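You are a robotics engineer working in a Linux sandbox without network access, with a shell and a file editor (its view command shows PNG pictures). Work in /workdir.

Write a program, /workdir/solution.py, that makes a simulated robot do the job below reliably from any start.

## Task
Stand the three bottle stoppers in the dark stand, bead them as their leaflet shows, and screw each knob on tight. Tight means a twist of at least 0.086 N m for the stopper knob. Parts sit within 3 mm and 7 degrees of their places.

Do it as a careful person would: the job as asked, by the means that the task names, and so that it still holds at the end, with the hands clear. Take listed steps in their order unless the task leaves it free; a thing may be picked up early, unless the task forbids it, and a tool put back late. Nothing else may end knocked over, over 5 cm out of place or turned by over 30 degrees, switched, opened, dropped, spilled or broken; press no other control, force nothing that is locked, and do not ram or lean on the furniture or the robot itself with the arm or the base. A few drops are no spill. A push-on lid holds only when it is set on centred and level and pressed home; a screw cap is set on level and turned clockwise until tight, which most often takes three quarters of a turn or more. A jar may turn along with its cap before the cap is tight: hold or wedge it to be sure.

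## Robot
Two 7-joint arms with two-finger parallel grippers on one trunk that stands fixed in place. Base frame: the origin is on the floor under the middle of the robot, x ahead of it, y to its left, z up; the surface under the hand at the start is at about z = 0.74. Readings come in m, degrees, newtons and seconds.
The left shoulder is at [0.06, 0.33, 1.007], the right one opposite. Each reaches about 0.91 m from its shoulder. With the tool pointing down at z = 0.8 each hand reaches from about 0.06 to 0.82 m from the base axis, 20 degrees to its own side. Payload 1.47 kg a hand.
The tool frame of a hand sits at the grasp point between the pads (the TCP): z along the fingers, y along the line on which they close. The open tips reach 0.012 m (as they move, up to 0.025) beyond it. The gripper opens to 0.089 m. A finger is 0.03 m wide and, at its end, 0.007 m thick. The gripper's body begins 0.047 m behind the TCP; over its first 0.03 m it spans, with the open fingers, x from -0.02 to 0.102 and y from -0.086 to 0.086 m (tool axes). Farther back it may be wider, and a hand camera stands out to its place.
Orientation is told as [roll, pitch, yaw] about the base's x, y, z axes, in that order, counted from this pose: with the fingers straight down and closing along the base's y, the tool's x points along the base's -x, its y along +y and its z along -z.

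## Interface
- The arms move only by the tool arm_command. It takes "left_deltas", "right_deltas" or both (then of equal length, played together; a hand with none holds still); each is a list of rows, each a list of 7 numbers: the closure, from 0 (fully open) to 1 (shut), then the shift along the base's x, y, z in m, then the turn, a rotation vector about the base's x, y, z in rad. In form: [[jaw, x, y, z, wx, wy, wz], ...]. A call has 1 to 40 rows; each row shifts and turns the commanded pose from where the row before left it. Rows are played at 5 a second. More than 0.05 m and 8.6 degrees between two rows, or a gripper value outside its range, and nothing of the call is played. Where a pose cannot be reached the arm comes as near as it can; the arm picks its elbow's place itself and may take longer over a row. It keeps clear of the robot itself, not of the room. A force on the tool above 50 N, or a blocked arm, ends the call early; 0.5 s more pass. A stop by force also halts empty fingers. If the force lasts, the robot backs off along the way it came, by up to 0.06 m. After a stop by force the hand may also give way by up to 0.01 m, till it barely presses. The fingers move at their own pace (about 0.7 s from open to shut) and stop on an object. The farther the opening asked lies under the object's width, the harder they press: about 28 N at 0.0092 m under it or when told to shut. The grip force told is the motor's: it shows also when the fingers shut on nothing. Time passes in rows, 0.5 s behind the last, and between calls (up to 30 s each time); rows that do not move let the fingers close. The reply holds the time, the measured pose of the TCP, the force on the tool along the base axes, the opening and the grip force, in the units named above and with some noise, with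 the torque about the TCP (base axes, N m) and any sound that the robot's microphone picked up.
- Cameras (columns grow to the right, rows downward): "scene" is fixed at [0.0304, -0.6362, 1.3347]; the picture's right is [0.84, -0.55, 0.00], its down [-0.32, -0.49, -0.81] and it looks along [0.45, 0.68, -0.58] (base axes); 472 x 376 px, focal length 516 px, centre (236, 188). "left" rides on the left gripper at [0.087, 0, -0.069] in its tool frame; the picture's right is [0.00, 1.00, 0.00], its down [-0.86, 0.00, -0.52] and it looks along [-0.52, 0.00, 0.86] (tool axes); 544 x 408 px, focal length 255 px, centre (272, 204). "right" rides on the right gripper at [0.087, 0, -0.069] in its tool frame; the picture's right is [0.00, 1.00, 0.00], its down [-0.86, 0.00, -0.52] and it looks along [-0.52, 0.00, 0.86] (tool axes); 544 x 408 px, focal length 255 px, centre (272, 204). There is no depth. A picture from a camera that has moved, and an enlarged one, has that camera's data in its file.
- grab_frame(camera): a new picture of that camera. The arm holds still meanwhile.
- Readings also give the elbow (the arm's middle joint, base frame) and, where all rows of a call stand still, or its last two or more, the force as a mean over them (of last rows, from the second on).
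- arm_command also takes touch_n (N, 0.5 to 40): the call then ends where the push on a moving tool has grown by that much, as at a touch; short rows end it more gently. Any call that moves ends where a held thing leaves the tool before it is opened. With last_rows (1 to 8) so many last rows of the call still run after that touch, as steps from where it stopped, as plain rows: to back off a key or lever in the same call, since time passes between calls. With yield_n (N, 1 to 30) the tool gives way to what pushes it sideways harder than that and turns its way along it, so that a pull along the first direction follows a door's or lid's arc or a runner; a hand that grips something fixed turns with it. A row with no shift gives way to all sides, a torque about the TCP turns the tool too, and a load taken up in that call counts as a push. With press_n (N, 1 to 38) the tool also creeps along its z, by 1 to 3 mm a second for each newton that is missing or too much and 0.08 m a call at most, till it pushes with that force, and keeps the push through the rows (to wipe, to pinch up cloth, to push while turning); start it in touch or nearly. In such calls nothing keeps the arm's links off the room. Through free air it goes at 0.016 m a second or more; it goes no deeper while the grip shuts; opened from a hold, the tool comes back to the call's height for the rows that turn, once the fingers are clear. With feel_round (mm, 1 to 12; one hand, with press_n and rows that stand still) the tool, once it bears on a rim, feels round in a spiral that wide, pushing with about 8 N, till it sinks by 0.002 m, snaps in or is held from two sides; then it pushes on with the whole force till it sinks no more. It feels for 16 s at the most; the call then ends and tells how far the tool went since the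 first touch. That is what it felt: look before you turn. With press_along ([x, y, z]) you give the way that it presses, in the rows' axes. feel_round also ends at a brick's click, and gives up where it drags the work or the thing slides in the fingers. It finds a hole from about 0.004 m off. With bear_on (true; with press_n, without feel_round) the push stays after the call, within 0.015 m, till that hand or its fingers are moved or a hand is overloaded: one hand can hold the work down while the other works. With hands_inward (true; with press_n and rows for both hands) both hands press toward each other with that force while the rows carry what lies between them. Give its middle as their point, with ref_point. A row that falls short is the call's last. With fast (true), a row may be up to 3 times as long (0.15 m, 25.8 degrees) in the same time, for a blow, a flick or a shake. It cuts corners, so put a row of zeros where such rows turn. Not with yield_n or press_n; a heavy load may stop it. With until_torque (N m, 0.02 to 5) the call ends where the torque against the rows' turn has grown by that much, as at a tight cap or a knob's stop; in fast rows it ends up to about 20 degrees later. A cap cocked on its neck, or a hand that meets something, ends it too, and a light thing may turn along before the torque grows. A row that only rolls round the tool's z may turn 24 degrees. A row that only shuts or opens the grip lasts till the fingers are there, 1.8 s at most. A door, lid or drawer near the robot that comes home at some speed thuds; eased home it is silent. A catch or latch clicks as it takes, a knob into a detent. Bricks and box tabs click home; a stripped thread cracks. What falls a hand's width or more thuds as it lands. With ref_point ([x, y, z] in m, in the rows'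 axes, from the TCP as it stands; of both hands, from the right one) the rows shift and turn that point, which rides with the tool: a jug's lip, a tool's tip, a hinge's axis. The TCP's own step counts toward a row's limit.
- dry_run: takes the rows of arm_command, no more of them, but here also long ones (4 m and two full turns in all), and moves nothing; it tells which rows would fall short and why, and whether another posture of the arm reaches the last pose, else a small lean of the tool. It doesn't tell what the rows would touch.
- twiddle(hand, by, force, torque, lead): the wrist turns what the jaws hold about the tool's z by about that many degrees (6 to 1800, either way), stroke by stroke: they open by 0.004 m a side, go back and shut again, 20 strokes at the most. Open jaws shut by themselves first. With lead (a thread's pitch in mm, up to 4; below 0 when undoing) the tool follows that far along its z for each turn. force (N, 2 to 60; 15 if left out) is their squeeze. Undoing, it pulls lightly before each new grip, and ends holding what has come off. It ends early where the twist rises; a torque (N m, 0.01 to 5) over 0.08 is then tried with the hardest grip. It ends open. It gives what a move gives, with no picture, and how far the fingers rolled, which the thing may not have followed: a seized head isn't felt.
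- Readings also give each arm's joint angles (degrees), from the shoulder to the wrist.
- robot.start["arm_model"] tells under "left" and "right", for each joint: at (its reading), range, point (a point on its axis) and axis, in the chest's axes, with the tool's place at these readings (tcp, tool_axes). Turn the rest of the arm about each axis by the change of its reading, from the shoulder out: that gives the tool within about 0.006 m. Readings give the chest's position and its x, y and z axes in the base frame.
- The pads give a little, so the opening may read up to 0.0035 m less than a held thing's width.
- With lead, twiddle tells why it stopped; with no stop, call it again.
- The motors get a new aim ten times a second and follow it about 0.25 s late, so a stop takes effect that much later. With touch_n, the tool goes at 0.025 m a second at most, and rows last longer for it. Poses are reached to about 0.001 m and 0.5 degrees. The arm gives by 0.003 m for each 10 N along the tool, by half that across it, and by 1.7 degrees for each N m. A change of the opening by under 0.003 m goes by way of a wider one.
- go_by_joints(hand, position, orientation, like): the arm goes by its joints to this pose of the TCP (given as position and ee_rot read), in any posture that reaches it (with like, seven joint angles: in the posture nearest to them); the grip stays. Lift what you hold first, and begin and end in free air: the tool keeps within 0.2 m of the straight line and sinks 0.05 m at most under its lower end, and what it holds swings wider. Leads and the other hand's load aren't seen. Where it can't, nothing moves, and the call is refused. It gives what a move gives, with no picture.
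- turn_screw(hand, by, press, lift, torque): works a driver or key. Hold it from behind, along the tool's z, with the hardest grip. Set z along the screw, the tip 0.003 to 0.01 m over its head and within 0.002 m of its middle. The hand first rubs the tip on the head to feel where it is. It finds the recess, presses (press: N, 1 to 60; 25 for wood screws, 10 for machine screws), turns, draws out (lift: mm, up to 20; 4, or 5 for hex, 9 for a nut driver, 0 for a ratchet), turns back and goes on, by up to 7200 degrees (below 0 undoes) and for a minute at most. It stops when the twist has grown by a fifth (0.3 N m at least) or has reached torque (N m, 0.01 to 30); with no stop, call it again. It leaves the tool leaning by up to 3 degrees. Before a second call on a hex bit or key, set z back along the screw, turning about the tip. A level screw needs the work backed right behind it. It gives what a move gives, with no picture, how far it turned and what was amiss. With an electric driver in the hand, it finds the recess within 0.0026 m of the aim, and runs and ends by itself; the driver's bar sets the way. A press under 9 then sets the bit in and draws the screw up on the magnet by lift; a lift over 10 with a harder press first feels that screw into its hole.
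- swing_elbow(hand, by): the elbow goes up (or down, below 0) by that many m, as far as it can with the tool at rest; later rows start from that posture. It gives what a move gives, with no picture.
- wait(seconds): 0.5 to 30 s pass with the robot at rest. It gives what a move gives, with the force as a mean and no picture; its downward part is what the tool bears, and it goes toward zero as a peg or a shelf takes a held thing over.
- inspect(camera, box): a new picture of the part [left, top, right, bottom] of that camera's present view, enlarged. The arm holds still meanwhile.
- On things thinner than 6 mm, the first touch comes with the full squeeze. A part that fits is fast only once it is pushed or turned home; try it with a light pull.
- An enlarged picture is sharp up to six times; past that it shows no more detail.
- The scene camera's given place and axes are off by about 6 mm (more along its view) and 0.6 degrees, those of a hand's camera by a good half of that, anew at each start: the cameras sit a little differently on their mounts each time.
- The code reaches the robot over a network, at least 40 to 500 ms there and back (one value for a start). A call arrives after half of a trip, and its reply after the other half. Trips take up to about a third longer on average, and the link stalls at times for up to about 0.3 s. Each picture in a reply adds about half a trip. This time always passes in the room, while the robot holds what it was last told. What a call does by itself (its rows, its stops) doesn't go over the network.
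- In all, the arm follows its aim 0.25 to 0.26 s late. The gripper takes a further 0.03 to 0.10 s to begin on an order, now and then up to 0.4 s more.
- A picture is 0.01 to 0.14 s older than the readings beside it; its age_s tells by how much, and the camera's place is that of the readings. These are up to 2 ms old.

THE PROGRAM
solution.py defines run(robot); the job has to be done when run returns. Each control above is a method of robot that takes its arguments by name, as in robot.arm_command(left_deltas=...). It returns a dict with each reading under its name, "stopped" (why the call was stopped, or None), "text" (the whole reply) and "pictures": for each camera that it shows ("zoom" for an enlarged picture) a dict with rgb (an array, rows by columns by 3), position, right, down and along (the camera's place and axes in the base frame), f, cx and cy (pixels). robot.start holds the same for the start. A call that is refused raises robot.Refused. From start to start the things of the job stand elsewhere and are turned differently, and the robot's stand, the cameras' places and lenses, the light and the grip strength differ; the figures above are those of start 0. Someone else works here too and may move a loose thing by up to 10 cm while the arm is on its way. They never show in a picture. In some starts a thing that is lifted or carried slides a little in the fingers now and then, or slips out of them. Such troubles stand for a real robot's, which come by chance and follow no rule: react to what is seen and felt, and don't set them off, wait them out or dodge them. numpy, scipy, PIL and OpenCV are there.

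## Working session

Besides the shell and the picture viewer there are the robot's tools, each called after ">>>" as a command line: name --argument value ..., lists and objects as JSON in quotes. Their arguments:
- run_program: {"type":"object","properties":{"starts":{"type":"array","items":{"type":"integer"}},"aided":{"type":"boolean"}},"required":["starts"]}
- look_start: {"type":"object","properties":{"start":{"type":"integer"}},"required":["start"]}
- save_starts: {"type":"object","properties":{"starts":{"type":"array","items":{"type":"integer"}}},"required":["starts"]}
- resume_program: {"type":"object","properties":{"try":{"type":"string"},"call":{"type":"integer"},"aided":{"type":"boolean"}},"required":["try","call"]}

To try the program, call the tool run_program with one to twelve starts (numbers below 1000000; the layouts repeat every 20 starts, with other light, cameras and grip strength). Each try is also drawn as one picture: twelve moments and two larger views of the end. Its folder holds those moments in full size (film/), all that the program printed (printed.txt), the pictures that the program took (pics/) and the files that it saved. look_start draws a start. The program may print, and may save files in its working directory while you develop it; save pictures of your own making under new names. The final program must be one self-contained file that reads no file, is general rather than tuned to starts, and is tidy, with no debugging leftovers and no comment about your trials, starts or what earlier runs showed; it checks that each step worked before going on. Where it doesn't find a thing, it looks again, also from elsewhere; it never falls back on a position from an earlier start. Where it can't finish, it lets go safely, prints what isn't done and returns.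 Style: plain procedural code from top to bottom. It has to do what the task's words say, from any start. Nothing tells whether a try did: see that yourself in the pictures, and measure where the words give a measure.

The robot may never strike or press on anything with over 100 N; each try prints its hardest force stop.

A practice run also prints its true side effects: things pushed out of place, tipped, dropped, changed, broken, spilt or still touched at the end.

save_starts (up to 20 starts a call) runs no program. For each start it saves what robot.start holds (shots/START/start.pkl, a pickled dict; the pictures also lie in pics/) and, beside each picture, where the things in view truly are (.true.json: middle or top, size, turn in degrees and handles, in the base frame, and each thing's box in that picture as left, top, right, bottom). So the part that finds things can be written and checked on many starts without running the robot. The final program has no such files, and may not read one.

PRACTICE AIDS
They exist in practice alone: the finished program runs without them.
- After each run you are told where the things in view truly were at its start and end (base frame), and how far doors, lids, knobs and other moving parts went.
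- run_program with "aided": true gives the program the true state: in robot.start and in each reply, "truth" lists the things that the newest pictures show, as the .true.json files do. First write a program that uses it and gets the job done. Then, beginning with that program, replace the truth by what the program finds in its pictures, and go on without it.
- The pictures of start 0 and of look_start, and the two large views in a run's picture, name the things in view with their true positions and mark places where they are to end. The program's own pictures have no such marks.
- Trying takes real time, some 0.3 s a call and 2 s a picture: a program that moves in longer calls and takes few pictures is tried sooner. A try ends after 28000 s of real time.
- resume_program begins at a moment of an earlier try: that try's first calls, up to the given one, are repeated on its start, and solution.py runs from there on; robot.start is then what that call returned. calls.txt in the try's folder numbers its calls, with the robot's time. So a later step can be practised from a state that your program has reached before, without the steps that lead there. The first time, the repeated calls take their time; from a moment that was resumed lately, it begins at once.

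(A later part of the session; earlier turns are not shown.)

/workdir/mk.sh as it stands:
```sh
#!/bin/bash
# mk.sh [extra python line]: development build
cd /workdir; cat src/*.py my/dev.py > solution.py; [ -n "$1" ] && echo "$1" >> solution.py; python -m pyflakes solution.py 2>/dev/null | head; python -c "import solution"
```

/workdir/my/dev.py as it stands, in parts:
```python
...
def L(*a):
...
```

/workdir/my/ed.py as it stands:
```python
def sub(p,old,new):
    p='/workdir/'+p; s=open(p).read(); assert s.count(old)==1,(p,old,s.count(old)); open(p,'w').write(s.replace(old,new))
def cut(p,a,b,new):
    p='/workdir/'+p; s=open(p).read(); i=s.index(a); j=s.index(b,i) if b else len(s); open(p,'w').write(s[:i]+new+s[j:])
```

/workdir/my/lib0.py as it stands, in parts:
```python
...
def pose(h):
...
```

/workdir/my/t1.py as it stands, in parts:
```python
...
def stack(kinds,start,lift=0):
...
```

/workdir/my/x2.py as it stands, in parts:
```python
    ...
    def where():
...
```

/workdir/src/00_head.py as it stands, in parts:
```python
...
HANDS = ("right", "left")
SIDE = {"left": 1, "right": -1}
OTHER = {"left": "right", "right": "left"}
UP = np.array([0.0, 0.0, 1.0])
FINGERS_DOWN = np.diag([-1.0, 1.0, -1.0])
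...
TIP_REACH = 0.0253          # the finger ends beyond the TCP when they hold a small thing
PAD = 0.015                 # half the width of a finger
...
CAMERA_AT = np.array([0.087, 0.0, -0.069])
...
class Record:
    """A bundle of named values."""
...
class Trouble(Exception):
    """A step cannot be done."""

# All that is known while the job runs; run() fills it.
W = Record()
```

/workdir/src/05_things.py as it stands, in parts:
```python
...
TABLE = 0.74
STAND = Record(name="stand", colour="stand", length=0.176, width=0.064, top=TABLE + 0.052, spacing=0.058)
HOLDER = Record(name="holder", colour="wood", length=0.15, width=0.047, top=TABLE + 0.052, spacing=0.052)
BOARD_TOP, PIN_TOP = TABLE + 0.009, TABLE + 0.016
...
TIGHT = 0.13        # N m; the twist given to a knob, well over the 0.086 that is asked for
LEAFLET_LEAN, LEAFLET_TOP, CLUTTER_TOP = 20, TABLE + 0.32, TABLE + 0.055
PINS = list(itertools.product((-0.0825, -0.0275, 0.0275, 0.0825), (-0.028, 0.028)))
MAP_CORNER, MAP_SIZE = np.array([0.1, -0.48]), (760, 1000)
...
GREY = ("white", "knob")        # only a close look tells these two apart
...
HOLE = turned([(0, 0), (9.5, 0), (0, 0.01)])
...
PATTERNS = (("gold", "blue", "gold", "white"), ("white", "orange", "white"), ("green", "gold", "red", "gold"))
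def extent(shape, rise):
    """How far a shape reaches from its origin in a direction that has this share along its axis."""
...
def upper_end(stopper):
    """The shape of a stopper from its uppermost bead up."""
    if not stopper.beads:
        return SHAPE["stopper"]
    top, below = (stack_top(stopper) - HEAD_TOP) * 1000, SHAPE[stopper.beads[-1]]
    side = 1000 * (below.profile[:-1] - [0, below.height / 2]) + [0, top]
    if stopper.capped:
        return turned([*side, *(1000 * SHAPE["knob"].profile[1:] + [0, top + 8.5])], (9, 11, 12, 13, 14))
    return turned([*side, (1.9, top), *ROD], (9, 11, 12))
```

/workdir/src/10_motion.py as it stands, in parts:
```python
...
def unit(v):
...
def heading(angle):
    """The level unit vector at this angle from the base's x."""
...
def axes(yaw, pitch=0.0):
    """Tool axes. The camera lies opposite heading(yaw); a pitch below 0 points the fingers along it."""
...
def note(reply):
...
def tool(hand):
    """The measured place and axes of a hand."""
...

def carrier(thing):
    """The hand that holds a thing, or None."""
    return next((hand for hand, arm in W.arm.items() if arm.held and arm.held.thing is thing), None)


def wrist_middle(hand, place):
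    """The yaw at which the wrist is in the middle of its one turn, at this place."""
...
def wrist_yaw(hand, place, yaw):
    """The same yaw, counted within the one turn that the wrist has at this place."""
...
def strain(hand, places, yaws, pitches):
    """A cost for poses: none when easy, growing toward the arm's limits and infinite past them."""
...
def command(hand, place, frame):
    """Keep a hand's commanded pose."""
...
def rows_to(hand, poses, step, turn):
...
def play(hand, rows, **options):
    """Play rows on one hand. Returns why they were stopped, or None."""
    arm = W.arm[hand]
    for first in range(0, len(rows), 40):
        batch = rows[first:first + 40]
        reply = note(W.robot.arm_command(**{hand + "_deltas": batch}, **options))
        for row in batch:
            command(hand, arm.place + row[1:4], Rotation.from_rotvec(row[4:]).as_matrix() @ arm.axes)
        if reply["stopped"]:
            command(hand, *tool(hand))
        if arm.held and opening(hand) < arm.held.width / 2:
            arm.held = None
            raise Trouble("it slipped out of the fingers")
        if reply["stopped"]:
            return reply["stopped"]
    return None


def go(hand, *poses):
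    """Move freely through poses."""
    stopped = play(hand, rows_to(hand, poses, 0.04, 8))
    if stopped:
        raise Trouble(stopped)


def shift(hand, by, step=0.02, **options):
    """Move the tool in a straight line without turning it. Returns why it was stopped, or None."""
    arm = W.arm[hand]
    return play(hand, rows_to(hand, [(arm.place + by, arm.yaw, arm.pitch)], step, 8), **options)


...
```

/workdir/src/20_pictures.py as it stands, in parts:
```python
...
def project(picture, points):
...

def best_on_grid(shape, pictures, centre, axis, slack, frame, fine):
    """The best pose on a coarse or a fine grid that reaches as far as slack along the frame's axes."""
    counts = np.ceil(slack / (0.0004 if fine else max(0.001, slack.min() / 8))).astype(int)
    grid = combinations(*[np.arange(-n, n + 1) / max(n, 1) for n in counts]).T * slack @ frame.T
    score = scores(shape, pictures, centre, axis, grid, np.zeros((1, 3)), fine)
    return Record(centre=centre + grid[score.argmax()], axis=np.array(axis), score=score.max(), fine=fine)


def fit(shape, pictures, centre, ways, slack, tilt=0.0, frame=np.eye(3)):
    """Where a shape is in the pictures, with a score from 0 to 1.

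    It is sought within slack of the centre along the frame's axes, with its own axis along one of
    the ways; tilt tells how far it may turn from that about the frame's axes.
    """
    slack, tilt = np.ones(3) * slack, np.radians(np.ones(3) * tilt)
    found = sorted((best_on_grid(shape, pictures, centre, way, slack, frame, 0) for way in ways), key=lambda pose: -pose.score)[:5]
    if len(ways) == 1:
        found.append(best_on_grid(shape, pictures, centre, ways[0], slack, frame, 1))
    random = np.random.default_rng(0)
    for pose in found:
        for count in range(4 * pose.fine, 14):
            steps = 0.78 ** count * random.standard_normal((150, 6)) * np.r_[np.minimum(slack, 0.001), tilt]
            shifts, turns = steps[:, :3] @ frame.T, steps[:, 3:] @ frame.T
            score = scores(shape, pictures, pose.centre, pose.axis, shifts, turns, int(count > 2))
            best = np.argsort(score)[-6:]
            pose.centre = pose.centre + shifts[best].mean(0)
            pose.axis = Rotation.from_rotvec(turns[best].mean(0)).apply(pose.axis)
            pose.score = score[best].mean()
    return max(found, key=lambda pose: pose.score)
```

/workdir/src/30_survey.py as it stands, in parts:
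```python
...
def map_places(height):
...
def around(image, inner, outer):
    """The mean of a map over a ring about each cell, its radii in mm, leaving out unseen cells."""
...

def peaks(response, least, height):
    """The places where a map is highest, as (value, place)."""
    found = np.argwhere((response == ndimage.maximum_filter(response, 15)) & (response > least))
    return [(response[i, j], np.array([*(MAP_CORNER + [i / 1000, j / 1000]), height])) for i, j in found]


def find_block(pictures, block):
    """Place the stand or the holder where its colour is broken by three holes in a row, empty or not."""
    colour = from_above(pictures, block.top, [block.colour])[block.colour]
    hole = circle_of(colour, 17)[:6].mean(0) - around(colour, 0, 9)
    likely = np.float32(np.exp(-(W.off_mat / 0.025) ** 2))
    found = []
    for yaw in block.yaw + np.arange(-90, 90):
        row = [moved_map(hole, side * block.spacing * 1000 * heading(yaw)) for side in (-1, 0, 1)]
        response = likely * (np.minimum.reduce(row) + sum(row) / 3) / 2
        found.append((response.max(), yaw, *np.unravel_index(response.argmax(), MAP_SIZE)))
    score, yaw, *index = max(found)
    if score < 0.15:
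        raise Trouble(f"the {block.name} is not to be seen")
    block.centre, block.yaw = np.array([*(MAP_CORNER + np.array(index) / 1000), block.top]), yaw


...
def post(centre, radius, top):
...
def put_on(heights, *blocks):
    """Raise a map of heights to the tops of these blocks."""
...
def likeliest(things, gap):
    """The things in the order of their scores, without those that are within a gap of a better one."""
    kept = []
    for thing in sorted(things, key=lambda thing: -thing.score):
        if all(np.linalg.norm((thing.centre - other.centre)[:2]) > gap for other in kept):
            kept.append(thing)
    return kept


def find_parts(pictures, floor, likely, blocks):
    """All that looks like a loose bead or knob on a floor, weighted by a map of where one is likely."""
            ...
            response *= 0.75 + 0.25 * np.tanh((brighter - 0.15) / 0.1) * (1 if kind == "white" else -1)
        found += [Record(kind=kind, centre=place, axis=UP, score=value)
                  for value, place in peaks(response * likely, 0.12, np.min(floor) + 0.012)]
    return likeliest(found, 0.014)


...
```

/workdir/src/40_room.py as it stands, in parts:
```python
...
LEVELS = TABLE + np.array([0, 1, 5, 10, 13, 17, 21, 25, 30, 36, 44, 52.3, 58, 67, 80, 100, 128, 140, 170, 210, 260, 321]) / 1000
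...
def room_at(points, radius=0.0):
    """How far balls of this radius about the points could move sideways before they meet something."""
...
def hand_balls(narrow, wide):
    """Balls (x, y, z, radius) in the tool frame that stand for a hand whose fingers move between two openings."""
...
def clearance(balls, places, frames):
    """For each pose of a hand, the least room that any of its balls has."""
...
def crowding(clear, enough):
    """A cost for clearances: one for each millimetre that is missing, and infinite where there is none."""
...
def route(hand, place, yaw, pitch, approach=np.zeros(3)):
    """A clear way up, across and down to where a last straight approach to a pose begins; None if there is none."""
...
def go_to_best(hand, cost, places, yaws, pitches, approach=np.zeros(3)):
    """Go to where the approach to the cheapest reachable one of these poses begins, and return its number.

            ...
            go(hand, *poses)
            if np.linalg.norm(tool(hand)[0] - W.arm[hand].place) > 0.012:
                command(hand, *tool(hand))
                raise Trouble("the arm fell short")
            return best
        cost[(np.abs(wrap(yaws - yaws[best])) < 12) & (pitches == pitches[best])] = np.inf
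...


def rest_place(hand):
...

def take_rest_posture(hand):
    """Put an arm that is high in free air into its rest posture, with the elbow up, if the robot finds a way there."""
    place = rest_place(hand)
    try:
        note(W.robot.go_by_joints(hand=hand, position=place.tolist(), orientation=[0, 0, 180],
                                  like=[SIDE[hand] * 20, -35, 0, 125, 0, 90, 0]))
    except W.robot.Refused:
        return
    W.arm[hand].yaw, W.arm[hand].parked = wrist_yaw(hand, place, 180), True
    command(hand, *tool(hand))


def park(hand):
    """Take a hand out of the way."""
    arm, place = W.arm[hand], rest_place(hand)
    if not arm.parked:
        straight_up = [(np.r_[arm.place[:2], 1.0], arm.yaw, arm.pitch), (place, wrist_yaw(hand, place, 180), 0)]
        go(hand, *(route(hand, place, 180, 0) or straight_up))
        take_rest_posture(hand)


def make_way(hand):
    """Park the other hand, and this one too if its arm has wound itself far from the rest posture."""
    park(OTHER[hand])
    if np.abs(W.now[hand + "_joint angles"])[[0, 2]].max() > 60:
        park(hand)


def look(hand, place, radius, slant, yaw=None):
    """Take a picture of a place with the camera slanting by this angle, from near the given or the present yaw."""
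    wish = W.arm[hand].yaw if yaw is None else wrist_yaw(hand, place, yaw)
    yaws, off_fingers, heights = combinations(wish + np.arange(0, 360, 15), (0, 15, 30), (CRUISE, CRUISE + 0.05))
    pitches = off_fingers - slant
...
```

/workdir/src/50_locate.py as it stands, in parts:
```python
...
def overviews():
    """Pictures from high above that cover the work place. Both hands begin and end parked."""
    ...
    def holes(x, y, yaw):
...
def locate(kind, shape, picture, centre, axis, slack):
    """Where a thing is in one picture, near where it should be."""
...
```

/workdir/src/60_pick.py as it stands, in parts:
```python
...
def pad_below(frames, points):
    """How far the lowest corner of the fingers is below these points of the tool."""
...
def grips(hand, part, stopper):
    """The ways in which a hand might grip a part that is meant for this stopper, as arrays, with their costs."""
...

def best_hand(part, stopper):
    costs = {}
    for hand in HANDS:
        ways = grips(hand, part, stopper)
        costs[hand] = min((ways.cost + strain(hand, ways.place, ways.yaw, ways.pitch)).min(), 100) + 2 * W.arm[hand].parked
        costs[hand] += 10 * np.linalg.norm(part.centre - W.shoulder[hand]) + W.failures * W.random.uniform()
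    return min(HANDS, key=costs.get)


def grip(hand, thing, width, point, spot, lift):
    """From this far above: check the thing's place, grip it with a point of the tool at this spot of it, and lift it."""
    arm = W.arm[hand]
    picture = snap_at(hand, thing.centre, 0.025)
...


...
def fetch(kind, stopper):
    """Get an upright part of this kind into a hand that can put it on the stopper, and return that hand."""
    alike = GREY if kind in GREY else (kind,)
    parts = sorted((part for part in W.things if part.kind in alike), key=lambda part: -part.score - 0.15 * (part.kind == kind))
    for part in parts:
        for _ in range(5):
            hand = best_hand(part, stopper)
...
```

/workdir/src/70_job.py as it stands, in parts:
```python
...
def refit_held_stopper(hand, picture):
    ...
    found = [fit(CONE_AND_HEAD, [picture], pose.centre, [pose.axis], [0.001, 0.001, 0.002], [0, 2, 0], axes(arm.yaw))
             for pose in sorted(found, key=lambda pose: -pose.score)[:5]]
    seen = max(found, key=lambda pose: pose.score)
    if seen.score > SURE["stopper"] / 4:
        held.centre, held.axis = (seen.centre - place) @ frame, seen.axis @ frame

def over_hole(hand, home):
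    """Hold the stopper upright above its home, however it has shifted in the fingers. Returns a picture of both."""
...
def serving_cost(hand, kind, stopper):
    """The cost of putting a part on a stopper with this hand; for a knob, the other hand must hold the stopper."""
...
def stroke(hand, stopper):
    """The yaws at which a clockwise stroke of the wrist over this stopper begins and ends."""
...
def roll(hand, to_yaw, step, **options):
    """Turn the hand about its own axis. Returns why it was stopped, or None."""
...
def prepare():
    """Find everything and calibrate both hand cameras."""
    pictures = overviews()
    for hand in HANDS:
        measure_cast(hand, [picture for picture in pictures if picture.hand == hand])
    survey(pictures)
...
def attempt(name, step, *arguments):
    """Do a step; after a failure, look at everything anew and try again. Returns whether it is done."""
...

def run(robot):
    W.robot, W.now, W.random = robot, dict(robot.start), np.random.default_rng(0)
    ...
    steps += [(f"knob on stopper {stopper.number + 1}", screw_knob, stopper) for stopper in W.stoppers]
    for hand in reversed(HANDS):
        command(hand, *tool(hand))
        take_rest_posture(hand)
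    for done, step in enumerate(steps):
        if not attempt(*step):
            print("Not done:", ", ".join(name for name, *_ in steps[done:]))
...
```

```bash
cd /workdir/my; cat > e1.py <<'E'
from ed import *
sub('src/10_motion.py','''        if reply["stopped"]:
            command(hand, *tool(hand))
''','''        fell_short = np.linalg.norm(tool(hand)[0] - arm.place) > 0.012
        stopped = reply["stopped"] or ("the arm fell short" if fell_short else None)
        if stopped:
            command(hand, *tool(hand))
''')
sub('src/10_motion.py','''        if reply["stopped"]:
            return reply["stopped"]
''','''        if stopped:
            return stopped
''')
sub('src/10_motion.py','''def carrier(thing):''','''def tool_at(hand, joints):
    """The place and axes that a hand has at these joint angles."""
    model = W.robot.start["arm_model"][hand]
    place, frame = np.array(model["tcp"]), np.array(model["tool_axes"]).T
    for angle, point, axis in reversed(list(zip(np.subtract(joints, model["at"]), model["point"], model["axis"]))):
        turn = Rotation.from_rotvec(angle * np.array(axis), degrees=True).as_matrix()
        place, frame = point + turn @ (place - point), turn @ frame
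    return place + W.robot.start["chest position"], frame


def carrier(thing):''')
sub('src/10_motion.py','''def shift(hand, by''','''def go_by_joints(hand, place, frame, like):
    """Move to a pose in free air, in the posture nearest to these joint angles."""
    angles = Rotation.from_matrix(frame @ FINGERS_DOWN).as_euler("xyz", degrees=True)
    note(W.robot.go_by_joints(hand=hand, position=place.tolist(), orientation=angles.tolist(), like=like.tolist()))
    command(hand, *tool(hand))


def shift(hand, by''')
sub('src/40_room.py','''            if np.linalg.norm(tool(hand)[0] - W.arm[hand].place) > 0.012:
                command(hand, *tool(hand))
                raise Trouble("the arm fell short")
''','')
cut('src/40_room.py','def take_rest_posture','def look(','''def take_rest_posture(hand):
    """Put an arm that is high in free air into its rest posture. From a flipped wrist it goes there in stages."""
    arm, place, joints = W.arm[hand], rest_place(hand), np.array([SIDE[hand] * 20, -35, 0, 125, 0, 90, 0])
    try:
        go_by_joints(hand, place, axes(180), joints)
    except W.robot.Refused:
        for stage in np.linspace(W.now[hand + "_joint angles"], joints, 7)[1:]:
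            go_by_joints(hand, *tool_at(hand, stage), stage)
        go_by_joints(hand, place, axes(180), joints)
    arm.yaw, arm.parked = wrist_yaw(hand, place, arm.yaw), True


def park(hand):
    """Take a hand out of the way."""
    arm, place = W.arm[hand], rest_place(hand)
    if not arm.parked:
        straight_up = [(np.r_[arm.place[:2], 1.0], arm.yaw, arm.pitch), (place, wrist_yaw(hand, place, 180), 0)]
        stopped = play(hand, rows_to(hand, route(hand, place, 180, 0) or straight_up, 0.04, 8))
        if arm.place[2] < 0.98:
            raise Trouble(stopped)
        take_rest_posture(hand)


def make_way(hand):
    """Park the other hand, and this one too if its arm has wound itself far from the rest posture."""
    park(OTHER[hand])
    joints = W.now[hand + "_joint angles"]
    if max(abs(joints[0]), abs(joints[2])) > 60 or joints[5] < 15:
        park(hand)


''')
sub('src/70_job.py','''    pictures = overviews()
    for hand in HANDS:
        measure_cast''','''    for hand in reversed(HANDS):
        take_rest_posture(hand)
    pictures = overviews()
    for hand in HANDS:
        measure_cast''')
sub('src/70_job.py','''    for hand in reversed(HANDS):
        command(hand, *tool(hand))
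        take_rest_posture(hand)
''','''    W.room = np.full((len(LEVELS), *MAP_SIZE), 200, np.float16)
    for hand in HANDS:
        command(hand, *tool(hand))
''')
E
python e1.py
cat > inj2.py <<'E'
def prepare():
    J=lambda h: np.round(W.now[h+'_joint angles']).astype(int)
    for hand in reversed(HANDS): take_rest_posture(hand); L('rest',hand,J(hand),W.arm[hand].yaw)
    for hand in HANDS:
        s=-SIDE[hand]
        for seq in ([((.34,-.111,.92),-85,20),((.34,-.111,.84),-85,20),((.34,-.111,.92),-85,20),((.33,-.06,.92),-179,60),((.33,-.06,.84),-179,60)],
                    [((.33,-.2,.92),-140,0),((.33,-.2,.92),-170,65),((.33,-.1,.9),-200,65)],
                    [((.36,-.25,.92),-180,0),((.36,-.25,.88),-180,70),((.36,-.15,.88),-120,70),((.36,-.15,.88),-120,0)]):
            W.arm[hand].parked=False
            for p,y,pi in seq:
                p=np.array(p)*[1,s,1]
                try: go(hand,(p,wrist_yaw(hand,p,s*y),pi))
                except Trouble as t: L('  trouble',t)
                L(hand,p*1000,y,pi,J(hand),(tool(hand)[0]-W.arm[hand].place)*1000)
            park(hand); L('parked',J(hand),W.arm[hand].yaw,W.arm[hand].pitch,tool(hand)[0]*1000)
    raise KeyboardInterrupt
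E
cd ..; ./mk.sh "$(cat my/inj2.py)"
```

```text
(no output)
```

>>> run_program --starts '[163]' --aided true

```text
start 163: the program ran to its end; ended at 121 s after 44 calls; force stops 0; side effects: none; picture: runs/033_start163/film.png
truly, at the start (base frame, m): dark stopper stand middle [0.414, 0.0, 0.766], turned -34.0 degrees; bottle stopper middle [0.605, 0.023, 0.807], turned -80.0 degrees; gold disc bead middle [0.507, 0.184, 0.754], turned -13.0 degrees; blue ball bead middle [0.612, 0.135, 0.75], turned -21.0 degrees; gold disc bead middle [0.543, 0.081, 0.745], turned 133.0 degrees; white ball bead middle [0.555, -0.182, 0.747], turned 67.0 degrees; bottle stopper middle [0.614, -0.028, 0.807], turned -80.0 degrees; white ball bead middle [0.654, 0.268, 0.747], turned -68.0 degrees; orange ball bead middle [0.34, -0.226, 0.762], turned 104.0 degrees; white ball bead middle [0.548, 0.018, 0.747], turned 97.0 degrees; bottle stopper middle [0.623, -0.079, 0.807], turned -80.0 degrees; green ring bead middle [0.339, -0.115, 0.751], turned -166.0 degrees; gold disc bead middle [0.398, 0.111, 0.745], turned -88.0 degrees; red barrel bead middle [0.394, -0.058, 0.75], turned 19.0 degrees; gold disc bead middle [0.415, -0.274, 0.745], turned 73.0 degrees; stopper knob middle [0.655, -0.167, 0.748], turned 64.0 degrees
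truly, at the end (base frame, m): dark stopper stand middle [0.414, 0.0, 0.766], turned -34.0 degrees; bottle stopper middle [0.605, 0.023, 0.807], turned -80.0 degrees; gold disc bead middle [0.507, 0.184, 0.754], turned -13.0 degrees; blue ball bead middle [0.612, 0.135, 0.75], turned -21.0 degrees; gold disc bead middle [0.543, 0.081, 0.745], turned 133.0 degrees; white ball bead middle [0.555, -0.182, 0.747], turned 67.0 degrees; bottle stopper middle [0.614, -0.028, 0.807], turned -80.0 degrees; white ball bead middle [0.654, 0.268, 0.747], turned -68.0 degrees; orange ball bead middle [0.34, -0.226, 0.762], turned 104.0 degrees; white ball bead middle [0.548, 0.018, 0.747], turned 97.0 degrees; bottle stopper middle [0.623, -0.079, 0.807], turned -80.0 degrees; green ring bead middle [0.339, -0.115, 0.751], turned -166.0 degrees; gold disc bead middle [0.398, 0.111, 0.745], turned -88.0 degrees; red barrel bead middle [0.394, -0.058, 0.75], turned 19.0 degrees; gold disc bead middle [0.415, -0.274, 0.745], turned 73.0 degrees; stopper knob middle [0.655, -0.167, 0.748], turned 64.0 degrees
time 120.5 calls 44 real 111 MB 130
```

```bash
cd /workdir; cut -c1-250 runs/033_start163/log.txt
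```

```text
   0.0 == finding the things MB 129 real 0
   4.0 rest left [  4 -39 -15 127  -9  90  -7] 180.0998254669862
   7.3 rest right [ -8 -38  -7 128  -4  90 -14] -180.10000000000008
  10.8 right [ 340. -111.  920.] -85 20 [ 39 -25  -9 152  20  45 -78] [ 0.4  1.1 -1.6]
  12.2 right [ 340. -111.  840.] -85 20 [ 44 -14 -12 158  30  30 -89] [-0.3 -1.  -0.8]
  13.7 right [ 340. -111.  920.] -85 20 [ 39 -25  -9 153  20  45 -78] [-1.5  1.8 -1.6]
  17.1 right [330. -60. 920.] -179 60 [ 32  20  55 150  89 -75 -21] [-0.5  0.4 -0.5]
  18.6 right [330. -60. 840.] -179 60 [ 47  36  36 150  78 -80  -4] [-1.1 -0.1 -0.7]
  28.5 parked [-10 -37  -6 127  -3  90 -14] -180.2001745330138 -0.10000030461695582 [ 329.8 -420.1 1100.2]
  30.9 right [ 330. -200.  920.] -140 0 [ 13 -32  12 154   8  58 -21] [-1.4  1.1 -2.5]
  34.2 right [ 330. -200.  920.] -170 65 [  72 -101  -59  181  -90   75   53] [0.8 0.6 0.3]
  35.9 right [ 330. -100.  900.] -200 65 [125 -52 -59 158 -84  85 122] [ 0.2  0.5 -0.9]
  42.3 parked [ -9 -37  -6 128  -4  90 -14] -179.9 -1.5797202161363802e-20 [ 330.4 -420.6 1099.8]
  44.5 right [ 360. -250.  920.] -180 0 [  0 -29  14 152   8  57   8] [ 0.5  1.2 -1. ]
  47.9 right [ 360. -250.  880.] -180 70 [  18  -47   -5  181 -129   18  136] [-0.7  0.5  6.5]
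  48.9   stop prepare {} l short z 0.8872 F [0.4, 0.1, 0.3]
  48.9   trouble the arm fell short
  48.9 right [ 360. -150.  880.] -120 70 [  25  -45  -16  178 -149   16  142] [0. 0. 0.]
  51.9 right [ 360. -150.  880.] -120 0 [  47   12  -18  118 -176  -50  147] [-0.5 -0.8  1.2]
  63.8 parked [ -9 -37  -6 128  -4  90 -14] -180.19982546698617 0.10000030461695587 [ 329.6 -420.3 1099.6]
  67.2 left [340. 111. 920.] -85 20 [ 54 -27 -24 153  10  44 -70] [ 1.5 -1.3  0.7]
  68.5 left [340. 111. 840.] -85 20 [ 62 -15 -31 158  22  28 -83] [ 1.6 -2.8 -0.4]
  69.7 left [340. 111. 920.] -85 20 [ 54 -27 -24 153  10  44 -70] [-0.  -2.   0.2]
  73.7 left [330.  60. 920.] -179 60 [ 56  14  30 149  94 -66 -22] [-0.8 -0.3  1.3]
  75.2 left [330.  60. 840.] -179 60 [ 59  32  26 150  81 -72  -4] [ 0.3 -0.8  0.9]
  88.0 parked [  5 -39 -15 127 -10  91  -7] 180.0 -0.1 [ 329.6  419.7 1099.8]
  90.4 left [330. 200. 920.] -140 0 [ 26 -31   0 154   0  58 -14] [ 0.1 -1.5  1.1]
  93.6 left [330. 200. 920.] -170 65 [ 69 -95 -57 181 -88  68  53] [ 1.7 -0.6  0. ]
  95.3 left [330. 100. 900.] -200 65 [119 -45 -55 158 -82  77 121] [ 2.1 -1.1 -1.2]
 101.4 parked [  5 -39 -15 127  -9  91  -7] 180.00017453301382 -0.10000030461695582 [ 330.3  420.4 1099.4]
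 103.6 left [360. 250. 920.] -180 0 [ 13 -28   2 152   1  57  14] [ 0.3  1.4 -1.2]
 106.2 left [360. 250. 880.] -180 70 [  17  -48   -4  181 -130   18  136] [-0.6 -0.4  7.9]
 107.3   stop prepare {} l short z 0.8878 F [0.4, 0.3, 0.2]
 107.3   trouble the arm fell short
 107.3 left [360. 150. 880.] -120 70 [  24  -45  -15  178 -148   16  142] [0. 0. 0.]
 110.2 left [360. 150. 880.] -120 0 [  46   12  -18  118 -175  -51  145] [-0.4 -0.1 -0.5]
 120.5 parked [  4 -39 -15 127  -9  91  -7] 180.09999999999997 -0.0 [ 330.2  419.9 1100.2]
```

```bash
cd /workdir; grep -h '!!' runs/02[0-8]*/log.txt | sed 's/^ *[0-9.]* !! *//' | sed -E 's/stopper [123]/stopper/; s/^(gold|white|blue|orange|green|red) bead/bead/' | cut -c1-140 | sort | uniq -c | sort -rn; ls -d runs/02[0-8]* | wc -l; awk 'length>120 {print FILENAME":"FNR": "$0}' src/*.py
```

```text
     17 bead on stopper none was found ['fetch']
     14 knob on stopper the knob does not get tight ['tighten']
      6 knob on stopper the thread did not catch ['start_thread']
      6 bead on stopper the white is not where it should be ['fetch', 'grip', 'locate']
      4 knob on stopper the stopper is not where it should be ['hold_head', 'find_stopper', 'locate']
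      4 knob on stopper it does not go onto the rod ['start_thread', 'find_tip']
      4 bead on stopper the gold is not where it should be ['fetch', 'grip', 'locate']
      3 standing stopper the stopper is not where it should be ['locate']
      3 bead on stopper the fingers did not get hold of it ['fetch', 'grip']
      3 bead on stopper no clear pose is in reach ['fetch', 'set_down', 'go_to_best', 'go_to_best']
      3 bead on stopper it is not where it was seen ['fetch']
      2 standing stopper the hole is not where it should be ['locate']
      2 bead on stopper the orange is not where it should be ['fetch', 'grip', 'locate']
      2 bead on stopper the green is not where it should be ['fetch', 'grip', 'locate']
      2 bead on stopper it slipped out of the fingers ['over_rod', 'go_to_best', 'go_to_best', 'go', 'play', 'play']
      1 standing stopper it slipped out of the fingers ['draw_stopper', 'grip', 'shift', 'play', 'play']
      1 knob on stopper the knob is not on the rod ['tighten', 'find_knob']
      1 knob on stopper no clear pose is in reach ['over_rod', 'go_to_best', 'go_to_best']
      1 bead on stopper the white is not where it should be ['check_on_rod', 'locate']
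      1 bead on stopper the red is not where it should be ['fetch', 'grip', 'locate']
      1 bead on stopper the orange is not where it should be ['check_on_rod', 'locate']
      1 bead on stopper the gold is not where it should be ['check_on_rod', 'locate']
      1 bead on stopper the blue is not where it should be ['fetch', 'grip', 'locate']
      1 bead on stopper it slipped out of the fingers ['fetch', 'grip', 'shift', 'play', 'play']
45
src/05_things.py:36:     side = np.c_[diameter / 2 - height / 2 * (1 - np.cos(angles)) / np.sin(arc), height / 2 * np.sin(angles) / np.sin(arc)]
src/05_things.py:56: SURE = {"gold": 0.45, "white": 0.45, "blue": 0.4, "orange": 0.4, "green": 0.45, "red": 0.4, "knob": 0.2, "stopper": 0.16, "hole": 0.2}
src/10_motion.py:30:     return Rotation.from_euler("yz", np.stack(np.broadcast_arrays(pitch, yaw), -1), degrees=True).as_matrix() @ FINGERS_DOWN
src/20_pictures.py:47:     return np.dstack([red - green - cast[0], blue - green - cast[1], np.log(picture.rgb.mean(2) + 4)]).astype(np.float32)
src/20_pictures.py:142:             spots = centre + np.sign(facing) * shape.height / 2 * axis + np.outer([0, -0.0045, 0.0045], unit(np.cross(axis, at - centre)))
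src/20_pictures.py:163:     found = sorted((best_on_grid(shape, pictures, centre, way, slack, frame, 0) for way in ways), key=lambda pose: -pose.score)[:5]
src/30_survey.py:17:     along, across = heading(block.yaw) * (block.length / 2 + margin), heading(block.yaw + 90) * (block.width / 2 + margin)
src/30_survey.py:50:     total, count = (cv2.filter2D(np.float32(layer), -1, ring / ring.sum()) for layer in (np.where(seen, image, 0), seen))
src/30_survey.py:145:         pins = [post(board.centre + a * heading(board.yaw) + b * heading(board.yaw + 90), 0.002, PIN_TOP) for a, b in PINS]
src/30_survey.py:182:             brighter = around(view["light"], 0.4 * radius, 0.85 * radius) - around(view["light"], radius + 3, radius + 9)
src/30_survey.py:195:         found += [Record(centre=place, score=value) for value, place in peaks(response * (W.off_mat == 0), 0.005, height)]
src/40_room.py:5: LEVELS = TABLE + np.array([0, 1, 5, 10, 13, 17, 21, 25, 30, 36, 44, 52.3, 58, 67, 80, 100, 128, 140, 170, 210, 260, 321]) / 1000
src/40_room.py:21:     W.room = np.array([np.float16(cv2.distanceTransform(np.uint8(heights < level), cv2.DIST_L2, 5).clip(0, 200)) for level in LEVELS])
src/40_room.py:36:               *(([-0.012, 0, 0.012], [outer + y], [z], [0.006]) for y, z in ((0.011, -0.025), (0.03, -0.037), (0.048, -0.049))),
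src/40_room.py:60:     return np.concatenate([room_at(places[batch, None] + balls[:, :3] @ frames[batch].transpose(0, 2, 1), balls[:, 3]).min(1)
src/40_room.py:100:     cost = cost + 1.5 * W.failures * sum(np.cos(np.radians(angle + W.random.uniform(0, 360))) for angle in (2 * yaws, 9 * pitches))
src/50_locate.py:12:             place = np.array([x, y, 1.14]) - axes(180, 17) @ CAMERA_AT + W.failures * W.random.uniform(-1, 1, 3) * [0.01, 0.01, 0]
src/50_locate.py:47:     pictures += [look(hand, W.stand.centre, 0.07, slant, middle + turn) for turn, slant in ((-130, 30), (-45, 20), (45, 30), (130, 20))]
src/50_locate.py:63:         pixels = [(project(picture, holes(*values[6:])[number]) - pixel) / picture.f for picture, number, pixel in sightings]
src/50_locate.py:108:     own_patch = (np.linalg.norm(map_places(part.centre[2]) - part.centre, axis=2) < 0.024) & (W.ground == np.float32(CLUTTER_TOP))
src/50_locate.py:142:         pictures = [look(hand, patch.centre, 0.07, slant, yaw + turn) for turn, slant in ((-110, 30), (0, 15), (110, 30))]
src/50_locate.py:147:             W.things = [thing for thing in W.things if thing.kind not in GREY or cdist([thing.centre[:2]], spine[:, :2]).min() > 0.011]
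src/60_pick.py:10:     return np.abs(frames[..., 2, 0]) * PAD + frames[..., 2, 0] * points[..., 0] - frames[..., 2, 2] * (TIP_REACH - points[..., 2])
src/60_pick.py:33:     direct = upright & ((part.kind != "knob") | ((pitch == 0) & (aside == 0))) & (serving[hand] < serving[OTHER[hand]] + 6)
src/60_pick.py:42:         cost = crowding(clearance(hand_balls(width, width + 2 * gap), place, frames), 0.007) + np.where(direct, serving[hand], after + min(serving.values()))
src/60_pick.py:43:         cost += 0.012 / deep + 250 * np.abs(aside) + 0.15 * np.abs(pitch) * upright + 0.02 / gap + 12 * abs(across) * (1 - abs(across))
src/60_pick.py:53:         costs[hand] = min((ways.cost + strain(hand, ways.place, ways.yaw, ways.pitch)).min(), 100) + 2 * W.arm[hand].parked
src/60_pick.py:59:     """From this far above: check the thing's place, grip it with a point of the tool at this spot of it, and lift it."""
src/60_pick.py:93:     spots = map_places(TABLE + max(extent(shape, -then[2]), pad_below(axes(0, pitch), held.centre) + 0.0012))[::15, ::15].reshape(-1, 3)
src/60_pick.py:94:     inside = np.abs((spots - W.mat.centre) @ heading(W.mat.yaw + np.array([0, 90])).T) < np.array([W.mat.length, W.mat.width]) / 2 - 0.03
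src/60_pick.py:105:     cost += np.minimum(crowding(clearance(balls, next_places, next_frames), 0.015) + strain(hand, next_places, next_yaws, next_pitch), 30)
src/60_pick.py:118:     parts = sorted((part for part in W.things if part.kind in alike), key=lambda part: -part.score - 0.15 * (part.kind == kind))
src/70_job.py:6:     """The ways in which a hand might grip a stopper by its rod and then hold it upright, as arrays, with their costs."""
src/70_job.py:54:         go_to_best(hand, crowding(clearance(hand_balls(0, 0.014), places, frames), 0.015), places, yaws, pitch, -0.075 * UP)
src/70_job.py:67:     mouth = locate("hole", HOLE, over_hole(hand, home), home * [1, 1, 0] + (block.top - 0.0008) * UP, UP, [0.007, 0.007, 0])
src/70_job.py:120:     """Lower the held part until the rod's tip is this deep in its hole, trying in a spiral about where it seems to be."""
src/70_job.py:186:     cost = crowding(clear, 0.012) + 0.04 * np.abs(sides - 80) + (0.7 * (pitches + 65) if wide_bead else -0.2 * (pitches + 55))
src/70_job.py:252:     pictures = [look(hand, place, 0.028, 30, yaw) for yaw in sorted(stroke(hand, stopper), key=lambda yaw: abs(yaw - W.arm[hand].yaw))]
src/70_job.py:270:     stopped = roll(hand, arm.yaw - 88, 4, until_torque=TIGHT) if slowly else roll(hand, last, 23, until_torque=TIGHT / 2)
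src/70_job.py:299:     hand = min(HANDS, key=lambda hand: serving_cost(hand, "knob", stopper)) if stopper.capped else fetch("knob", stopper)
src/70_job.py:368:     W.shoulder = {hand: np.add(robot.start["arm_model"][hand]["point"][0], robot.start["chest position"]) for hand in HANDS}
src/70_job.py:370:     W.view = {hand: Record(size=np.array(shot["rgb"].shape[1::-1]), f=shot["f"]) for hand, shot in robot.start["pictures"].items()}
src/70_job.py:373:     W.stoppers = [Record(kind="stopper", number=number, axis=UP, beads=[], placed=False, capped=False) for number in range(3)]
src/70_job.py:376:     steps += [(f"{PATTERNS[stopper.number][level]} bead on stopper {stopper.number + 1}", thread_bead, stopper, PATTERNS[stopper.number][level])
```

```bash
cd /workdir; cp -r src src_bak_0820; cd my; cat > e1.py <<'E'
from ed import *
f='src/05_things.py'
sub(f,'''    side = np.c_[diameter / 2 - height / 2 * (1 - np.cos(angles)) / np.sin(arc), height / 2 * np.sin(angles) / np.sin(arc)]
''','''    bulge = height / 2 / np.sin(arc)
    side = np.c_[diameter / 2 - bulge * (1 - np.cos(angles)), bulge * np.sin(angles)]
''')
sub(f,'''"red": 0.4, "knob": 0.2, "stopper"''','''"red": 0.4,
        "knob": 0.2, "stopper"''')
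f='src/10_motion.py'
sub(f,'''    return Rotation.from_euler("yz", np.stack(np.broadcast_arrays(pitch, yaw), -1), degrees=True).as_matrix() @ FINGERS_DOWN
''','''    angles = np.stack(np.broadcast_arrays(pitch, yaw), -1)
    return Rotation.from_euler("yz", angles, degrees=True).as_matrix() @ FINGERS_DOWN
''')
f='src/20_pictures.py'
sub(f,'''    return np.dstack([red - green - cast[0], blue - green - cast[1], np.log(picture.rgb.mean(2) + 4)]).astype(np.float32)
''','''    return np.float32(np.dstack([red - green - cast[0], blue - green - cast[1], np.log(picture.rgb.mean(2) + 4)]))
''')
sub(f,'''            spots = centre + np.sign(facing) * shape.height / 2 * axis + np.outer([0, -0.0045, 0.0045], unit(np.cross(axis, at - centre)))
''','''            mouth = centre + np.sign(facing) * shape.height / 2 * axis
            spots = mouth + np.outer([0, -0.0045, 0.0045], unit(np.cross(axis, at - centre)))
''')
sub(f,'''    found = sorted((best_on_grid(shape, pictures, centre, way, slack, frame, 0) for way in ways), key=lambda pose: -pose.score)[:5]
''','''    found = by_score(best_on_grid(shape, pictures, centre, way, slack, frame, 0) for way in ways)[:5]
''')
sub(f,'''    return max(found, key=lambda pose: pose.score)
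''','''    return by_score(found)[0]
''')
sub(f,'''def best_on_grid(''','''def by_score(things):
    return sorted(things, key=lambda thing: -thing.score)


def best_on_grid(''')
f='src/30_survey.py'
sub(f,'''    along, across = heading(block.yaw) * (block.length / 2 + margin), heading(block.yaw + 90) * (block.width / 2 + margin)
''','''    along = heading(block.yaw) * (block.length / 2 + margin)
    across = heading(block.yaw + 90) * (block.width / 2 + margin)
''')
sub(f,'''    total, count = (cv2.filter2D(np.float32(layer), -1, ring / ring.sum()) for layer in (np.where(seen, image, 0), seen))
''','''    layers = (np.where(seen, image, 0), seen)
    total, count = (cv2.filter2D(np.float32(layer), -1, ring / ring.sum()) for layer in layers)
''')
sub(f,'''        pins = [post(board.centre + a * heading(board.yaw) + b * heading(board.yaw + 90), 0.002, PIN_TOP) for a, b in PINS]
        put_on(W.ground, board, *pins)
''','''        pins = board.centre + PINS @ heading(board.yaw + np.array([0, 90]))
        put_on(W.ground, board, *(post(pin, 0.002, PIN_TOP) for pin in pins))
''')
sub(f,'''            brighter = around(view["light"], 0.4 * radius, 0.85 * radius) - around(view["light"], radius + 3, radius + 9)
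''','''            light = view["light"]
            brighter = around(light, 0.4 * radius, 0.85 * radius) - around(light, radius + 3, radius + 9)
''')
sub(f,'''        found += [Record(centre=place, score=value) for value, place in peaks(response * (W.off_mat == 0), 0.005, height)]
''','''        found += peaks(response * (W.off_mat == 0), 0.005, height)
''')
sub(f,'''        found += [Record(kind=kind, centre=place, axis=UP, score=value)
                  for value, place in peaks(response * likely, 0.12, np.min(floor) + 0.012)]
''','''        found += peaks(response * likely, 0.12, np.min(floor) + 0.012, kind=kind, axis=UP)
''')
cut(f,'def peaks(','def find_block','''def peaks(response, least, height, **values):
    """A thing with these values, a centre and a score for each place where a map is highest."""
    found = np.argwhere((response == ndimage.maximum_filter(response, 15)) & (response > least))
    return [Record(centre=np.r_[MAP_CORNER + index / 1000, height], score=response[tuple(index)], **values)
            for index in found]


''')
sub(f,'''    for thing in sorted(things, key=lambda thing: -thing.score):''','''    for thing in by_score(things):''')
f='src/40_room.py'
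sub(f,'''LEVELS = TABLE + np.array([0, 1, 5, 10, 13, 17, 21, 25, 30, 36, 44, 52.3, 58, 67, 80, 100, 128, 140, 170, 210, 260, 321]) / 1000
''','''LEVELS = TABLE + np.array([0, 1, 5, 10, 13, 17, 21, 25, 30, 36, 44, 52.3, 58, 67,
                           80, 100, 128, 140, 170, 210, 260, 321]) / 1000
''')
sub(f,'''    W.room = np.array([np.float16(cv2.distanceTransform(np.uint8(heights < level), cv2.DIST_L2, 5).clip(0, 200)) for level in LEVELS])
''','''    W.room = np.array([np.float16(cv2.distanceTransform(np.uint8(heights < level), cv2.DIST_L2, 5).clip(0, 200))
                       for level in LEVELS])
''')
sub(f,'''              *(([-0.012, 0, 0.012], [outer + y], [z], [0.006]) for y, z in ((0.011, -0.025), (0.03, -0.037), (0.048, -0.049))),
''','''              ([-0.012, 0, 0.012], [outer + 0.011], [-0.025], [0.006]),
              ([-0.012, 0, 0.012], [outer + 0.03], [-0.037], [0.006]),
              ([-0.012, 0, 0.012], [outer + 0.048], [-0.049], [0.006]),
''')
sub(f,'''    return np.concatenate([room_at(places[batch, None] + balls[:, :3] @ frames[batch].transpose(0, 2, 1), balls[:, 3]).min(1)
                           for batch in batches])
''','''    middles = (places[batch, None] + balls[:, :3] @ frames[batch].transpose(0, 2, 1) for batch in batches)
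    return np.concatenate([room_at(points, balls[:, 3]).min(1) for points in middles])
''')
sub(f,'''    cost = cost + 1.5 * W.failures * sum(np.cos(np.radians(angle + W.random.uniform(0, 360))) for angle in (2 * yaws, 9 * pitches))
''','''    for angles in (2 * yaws, 9 * pitches):
        cost += 1.5 * W.failures * np.cos(np.radians(angles + W.random.uniform(0, 360)))
''')
f='src/50_locate.py'
sub(f,'''            place = np.array([x, y, 1.14]) - axes(180, 17) @ CAMERA_AT + W.failures * W.random.uniform(-1, 1, 3) * [0.01, 0.01, 0]
''','''            lens = np.array([x, y, 1.14]) + W.failures * W.random.uniform(-1, 1, 3) * [0.01, 0.01, 0]
            place = lens - axes(180, 17) @ CAMERA_AT
''')
sub(f,'''    pictures += [look(hand, W.stand.centre, 0.07, slant, middle + turn) for turn, slant in ((-130, 30), (-45, 20), (45, 30), (130, 20))]
''','''    for turn, slant in ((-130, 30), (-45, 20), (45, 30), (130, 20)):
        pictures.append(look(hand, W.stand.centre, 0.07, slant, middle + turn))
''')
sub(f,'''        pixels = [(project(picture, holes(*values[6:])[number]) - pixel) / picture.f for picture, number, pixel in sightings]
''','''        places = holes(*values[6:])
        pixels = [(project(picture, places[number]) - pixel) / picture.f for picture, number, pixel in sightings]
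''')
sub(f,'''    own_patch = (np.linalg.norm(map_places(part.centre[2]) - part.centre, axis=2) < 0.024) & (W.ground == np.float32(CLUTTER_TOP))
    W.ground[own_patch] = TABLE
''','''    own_patch = np.linalg.norm(map_places(part.centre[2]) - part.centre, axis=2) < 0.024
    W.ground[own_patch & (W.ground == np.float32(CLUTTER_TOP))] = TABLE
''')
sub(f,'''        pictures = [look(hand, patch.centre, 0.07, slant, yaw + turn) for turn, slant in ((-110, 30), (0, 15), (110, 30))]
''','''        pictures = [look(hand, patch.centre, 0.07, slant, yaw + turn)
                    for turn, slant in ((-110, 30), (0, 15), (110, 30))]
''')
sub(f,'''            W.things = [thing for thing in W.things if thing.kind not in GREY or cdist([thing.centre[:2]], spine[:, :2]).min() > 0.011]
''','''            W.things = [thing for thing in W.things
                        if thing.kind not in GREY or cdist([thing.centre[:2]], spine[:, :2]).min() > 0.011]
''')
f='src/60_pick.py'
sub(f,'''    return np.abs(frames[..., 2, 0]) * PAD + frames[..., 2, 0] * points[..., 0] - frames[..., 2, 2] * (TIP_REACH - points[..., 2])
''','''    x_rise, z_rise = frames[..., 2, 0], frames[..., 2, 2]
    return np.abs(x_rise) * PAD + x_rise * points[..., 0] - z_rise * (TIP_REACH - points[..., 2])
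''')
sub(f,'''    direct = upright & ((part.kind != "knob") | ((pitch == 0) & (aside == 0))) & (serving[hand] < serving[OTHER[hand]] + 6)
''','''
    # A direct grip takes the part to the stopper; any other one first sets it down in a better pose.
    fit_to_serve = upright and serving[hand] < serving[OTHER[hand]] + 6
    direct = fit_to_serve & ((part.kind != "knob") | ((pitch == 0) & (aside == 0)))
''')
sub(f,'''        cost = crowding(clearance(hand_balls(width, width + 2 * gap), place, frames), 0.007) + np.where(direct, serving[hand], after + min(serving.values()))
        cost += 0.012 / deep + 250 * np.abs(aside) + 0.15 * np.abs(pitch) * upright + 0.02 / gap + 12 * abs(across) * (1 - abs(across))
''','''        cost = np.where(direct, serving[hand], after + min(serving.values()))
        cost += crowding(clearance(hand_balls(width, width + 2 * gap), place, frames), 0.007) + 0.02 / gap
        cost += 0.012 / deep + 250 * np.abs(aside) + 0.15 * np.abs(pitch) * upright
        cost += 12 * abs(across) * (1 - abs(across))
''')
cut(f,'def best_hand(','def grip(','''def best_hand(part, stopper):
    """The hand that can best grip a part that is meant for this stopper."""
    costs = {}
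    for hand in HANDS:
        ways = grips(hand, part, stopper)
        costs[hand] = min((ways.cost + strain(hand, ways.place, ways.yaw, ways.pitch)).min(), 100)
        costs[hand] += 10 * np.linalg.norm(part.centre - W.shoulder[hand])
        costs[hand] += 2 * W.arm[hand].parked + W.failures * W.random.uniform()
    return min(HANDS, key=costs.get)


''')
sub(f,'''    """From this far above: check the thing's place, grip it with a point of the tool at this spot of it, and lift it."""''',
'''    """From this far above: check a thing's place, grip this spot of it with a point of the tool, and lift it."""''')
sub(f,'''    spots = map_places(TABLE + max(extent(shape, -then[2]), pad_below(axes(0, pitch), held.centre) + 0.0012))[::15, ::15].reshape(-1, 3)
    inside = np.abs((spots - W.mat.centre) @ heading(W.mat.yaw + np.array([0, 90])).T) < np.array([W.mat.length, W.mat.width]) / 2 - 0.03
    spots = spots[inside.all(1) & (room_at(spots * [1, 1, 0] + (TABLE + 0.002) * UP) > 0.024)]
''','''    height = max(extent(shape, -then[2]), pad_below(axes(0, pitch), held.centre) + 0.0012)
    spots = map_places(TABLE + height)[::15, ::15].reshape(-1, 3)
    on_mat = (spots - W.mat.centre) @ heading(W.mat.yaw + np.array([0, 90])).T
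    inside = (np.abs(on_mat) < np.array([W.mat.length, W.mat.width]) / 2 - 0.03).all(1)
    spots = spots[inside & (room_at(spots * [1, 1, 0] + (TABLE + 0.002) * UP) > 0.024)]
''')
sub(f,'''    cost += np.minimum(crowding(clearance(balls, next_places, next_frames), 0.015) + strain(hand, next_places, next_yaws, next_pitch), 30)
''','''    next_cost = crowding(clearance(balls, next_places, next_frames), 0.015)
    cost += np.minimum(next_cost + strain(hand, next_places, next_yaws, next_pitch), 30)
''')
sub(f,'''    alike = GREY if kind in GREY else (kind,)
    parts = sorted((part for part in W.things if part.kind in alike), key=lambda part: -part.score - 0.15 * (part.kind == kind))
    for part in parts:
''','''    parts = [part for part in W.things if part.kind in (GREY if kind in GREY else (kind,))]
    for part in sorted(parts, key=lambda part: -part.score - 0.15 * (part.kind == kind)):
''')
f='src/70_job.py'
sub(f,'''    """The ways in which a hand might grip a stopper by its rod and then hold it upright, as arrays, with their costs."""''',
'''    """The ways in which a hand might grip a stopper's rod and then hold it upright, as arrays, with their costs."""''')
sub(f,'''             for pose in sorted(found, key=lambda pose: -pose.score)[:5]]
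    seen = max(found, key=lambda pose: pose.score)
''','''             for pose in by_score(found)[:5]]
    seen = by_score(found)[0]
''')
sub(f,'''        go_to_best(hand, crowding(clearance(hand_balls(0, 0.014), places, frames), 0.015), places, yaws, pitch, -0.075 * UP)
''','''        cost = crowding(clearance(hand_balls(0, 0.014), places, frames), 0.015)
        go_to_best(hand, cost, places, yaws, pitch, -0.075 * UP)
''')
sub(f,'''    mouth = locate("hole", HOLE, over_hole(hand, home), home * [1, 1, 0] + (block.top - 0.0008) * UP, UP, [0.007, 0.007, 0])
''','''    picture = over_hole(hand, home)
    mouth = locate("hole", HOLE, picture, home * [1, 1, 0] + (block.top - 0.0008) * UP, UP, [0.007, 0.007, 0])
''')
sub(f,'''    """Lower the held part until the rod's tip is this deep in its hole, trying in a spiral about where it seems to be."""''',
'''    """Lower the held part until the rod's tip is this deep in its hole; after misses, try in a widening spiral."""''')
sub(f,'''    cost = crowding(clear, 0.012) + 0.04 * np.abs(sides - 80) + (0.7 * (pitches + 65) if wide_bead else -0.2 * (pitches + 55))
''','''    cost = crowding(clear, 0.012) + 0.04 * np.abs(sides - 80)
    cost += 0.7 * (pitches + 65) if wide_bead else -0.2 * (pitches + 55)
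''')
sub(f,'''    pictures = [look(hand, place, 0.028, 30, yaw) for yaw in sorted(stroke(hand, stopper), key=lambda yaw: abs(yaw - W.arm[hand].yaw))]
''','''    yaws = sorted(stroke(hand, stopper), key=lambda yaw: abs(yaw - W.arm[hand].yaw))
    pictures = [look(hand, place, 0.028, 30, yaw) for yaw in yaws]
''')
sub(f,'''    stopped = roll(hand, arm.yaw - 88, 4, until_torque=TIGHT) if slowly else roll(hand, last, 23, until_torque=TIGHT / 2)
''','''    if slowly:
        stopped = roll(hand, arm.yaw - 88, 4, until_torque=TIGHT)
    else:
        stopped = roll(hand, last, 23, until_torque=TIGHT / 2)
''')
sub(f,'''    hand = min(HANDS, key=lambda hand: serving_cost(hand, "knob", stopper)) if stopper.capped else fetch("knob", stopper)
''','''    if stopper.capped:
        hand = min(HANDS, key=lambda hand: serving_cost(hand, "knob", stopper))
    else:
        hand = fetch("knob", stopper)
''')
cut(f,'def run(robot):',None,'''def begin(robot):
    """Set up what is known before the first look."""
    start = robot.start
    W.robot, W.now, W.random = robot, dict(start), np.random.default_rng(0)
    W.shoulder, W.arm, W.view, W.mount, W.cast = {}, {}, {}, {}, {}
    for hand in HANDS:
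        shot = start["pictures"][hand]
        W.view[hand] = Record(size=np.array(shot["rgb"].shape[1::-1]), f=shot["f"])
        W.mount[hand], W.cast[hand] = np.zeros(6), np.zeros(2)
        W.shoulder[hand] = np.add(start["arm_model"][hand]["point"][0], start["chest position"])
        W.arm[hand] = Record(jaw=0, yaw=wrist_middle(hand, tool(hand)[0]), held=None, parked=False)
        command(hand, *tool(hand))
    W.room = np.full((len(LEVELS), *MAP_SIZE), 200, np.float16)
    W.stand, W.holder = Record(**vars(STAND), yaw=90), Record(**vars(HOLDER), yaw=90)
    W.stoppers = [Record(kind="stopper", number=number, axis=UP, beads=[], placed=False, capped=False)
                  for number in range(len(PATTERNS))]


def run(robot):
    begin(robot)
    steps = [("finding the things", prepare)]
    for stopper in W.stoppers:
        steps.append((f"standing stopper {stopper.number + 1}", stand_stopper, stopper))
    for layer in itertools.zip_longest(*PATTERNS):
        for stopper, kind in zip(W.stoppers, layer):
            if kind:
                steps.append((f"{kind} bead on stopper {stopper.number + 1}", thread_bead, stopper, kind))
    for stopper in W.stoppers:
        steps.append((f"knob on stopper {stopper.number + 1}", screw_knob, stopper))

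    for done, step in enumerate(steps):
        if not attempt(*step):
            print("Not done:", ", ".join(name for name, *_ in steps[done:]))
            attempt("letting go", finish)
            return
''')
sub('src/05_things.py','PINS = list(itertools.product((-0.0825, -0.0275, 0.0275, 0.0825), (-0.028, 0.028)))','PINS = np.array(list(itertools.product((-0.0825, -0.0275, 0.0275, 0.0825), (-0.028, 0.028))))')
sub('src/00_head.py','run() fills it','begin() fills it')
E
python e1.py; cd ..; awk 'length>120 {print FILENAME":"FNR": "$0}' src/*.py; cat src/*.py > /tmp/final.py; python -m pyflakes /tmp/final.py; python -m pycodestyle --max-line-length=120 /tmp/final.py 2>&1 | head; python - <<'E'
import re,collections
s=open('/tmp/final.py').read()
for n in re.findall(r'^(?:def |class )?([A-Za-z_]\w*)',s,re.M)+re.findall(r'\b[A-Z][A-Z_]+\b',s):
    if len(re.findall(r'\b'+n+r'\b',s))<2: print('once',n)
E
```

```text
python3.13: No module named pycodestyle
once Lengths
once run
once INTER_LINEAR
once MORPH_ELLIPSE
once MORPH_OPEN
python3.13: No module named pyflakes
```

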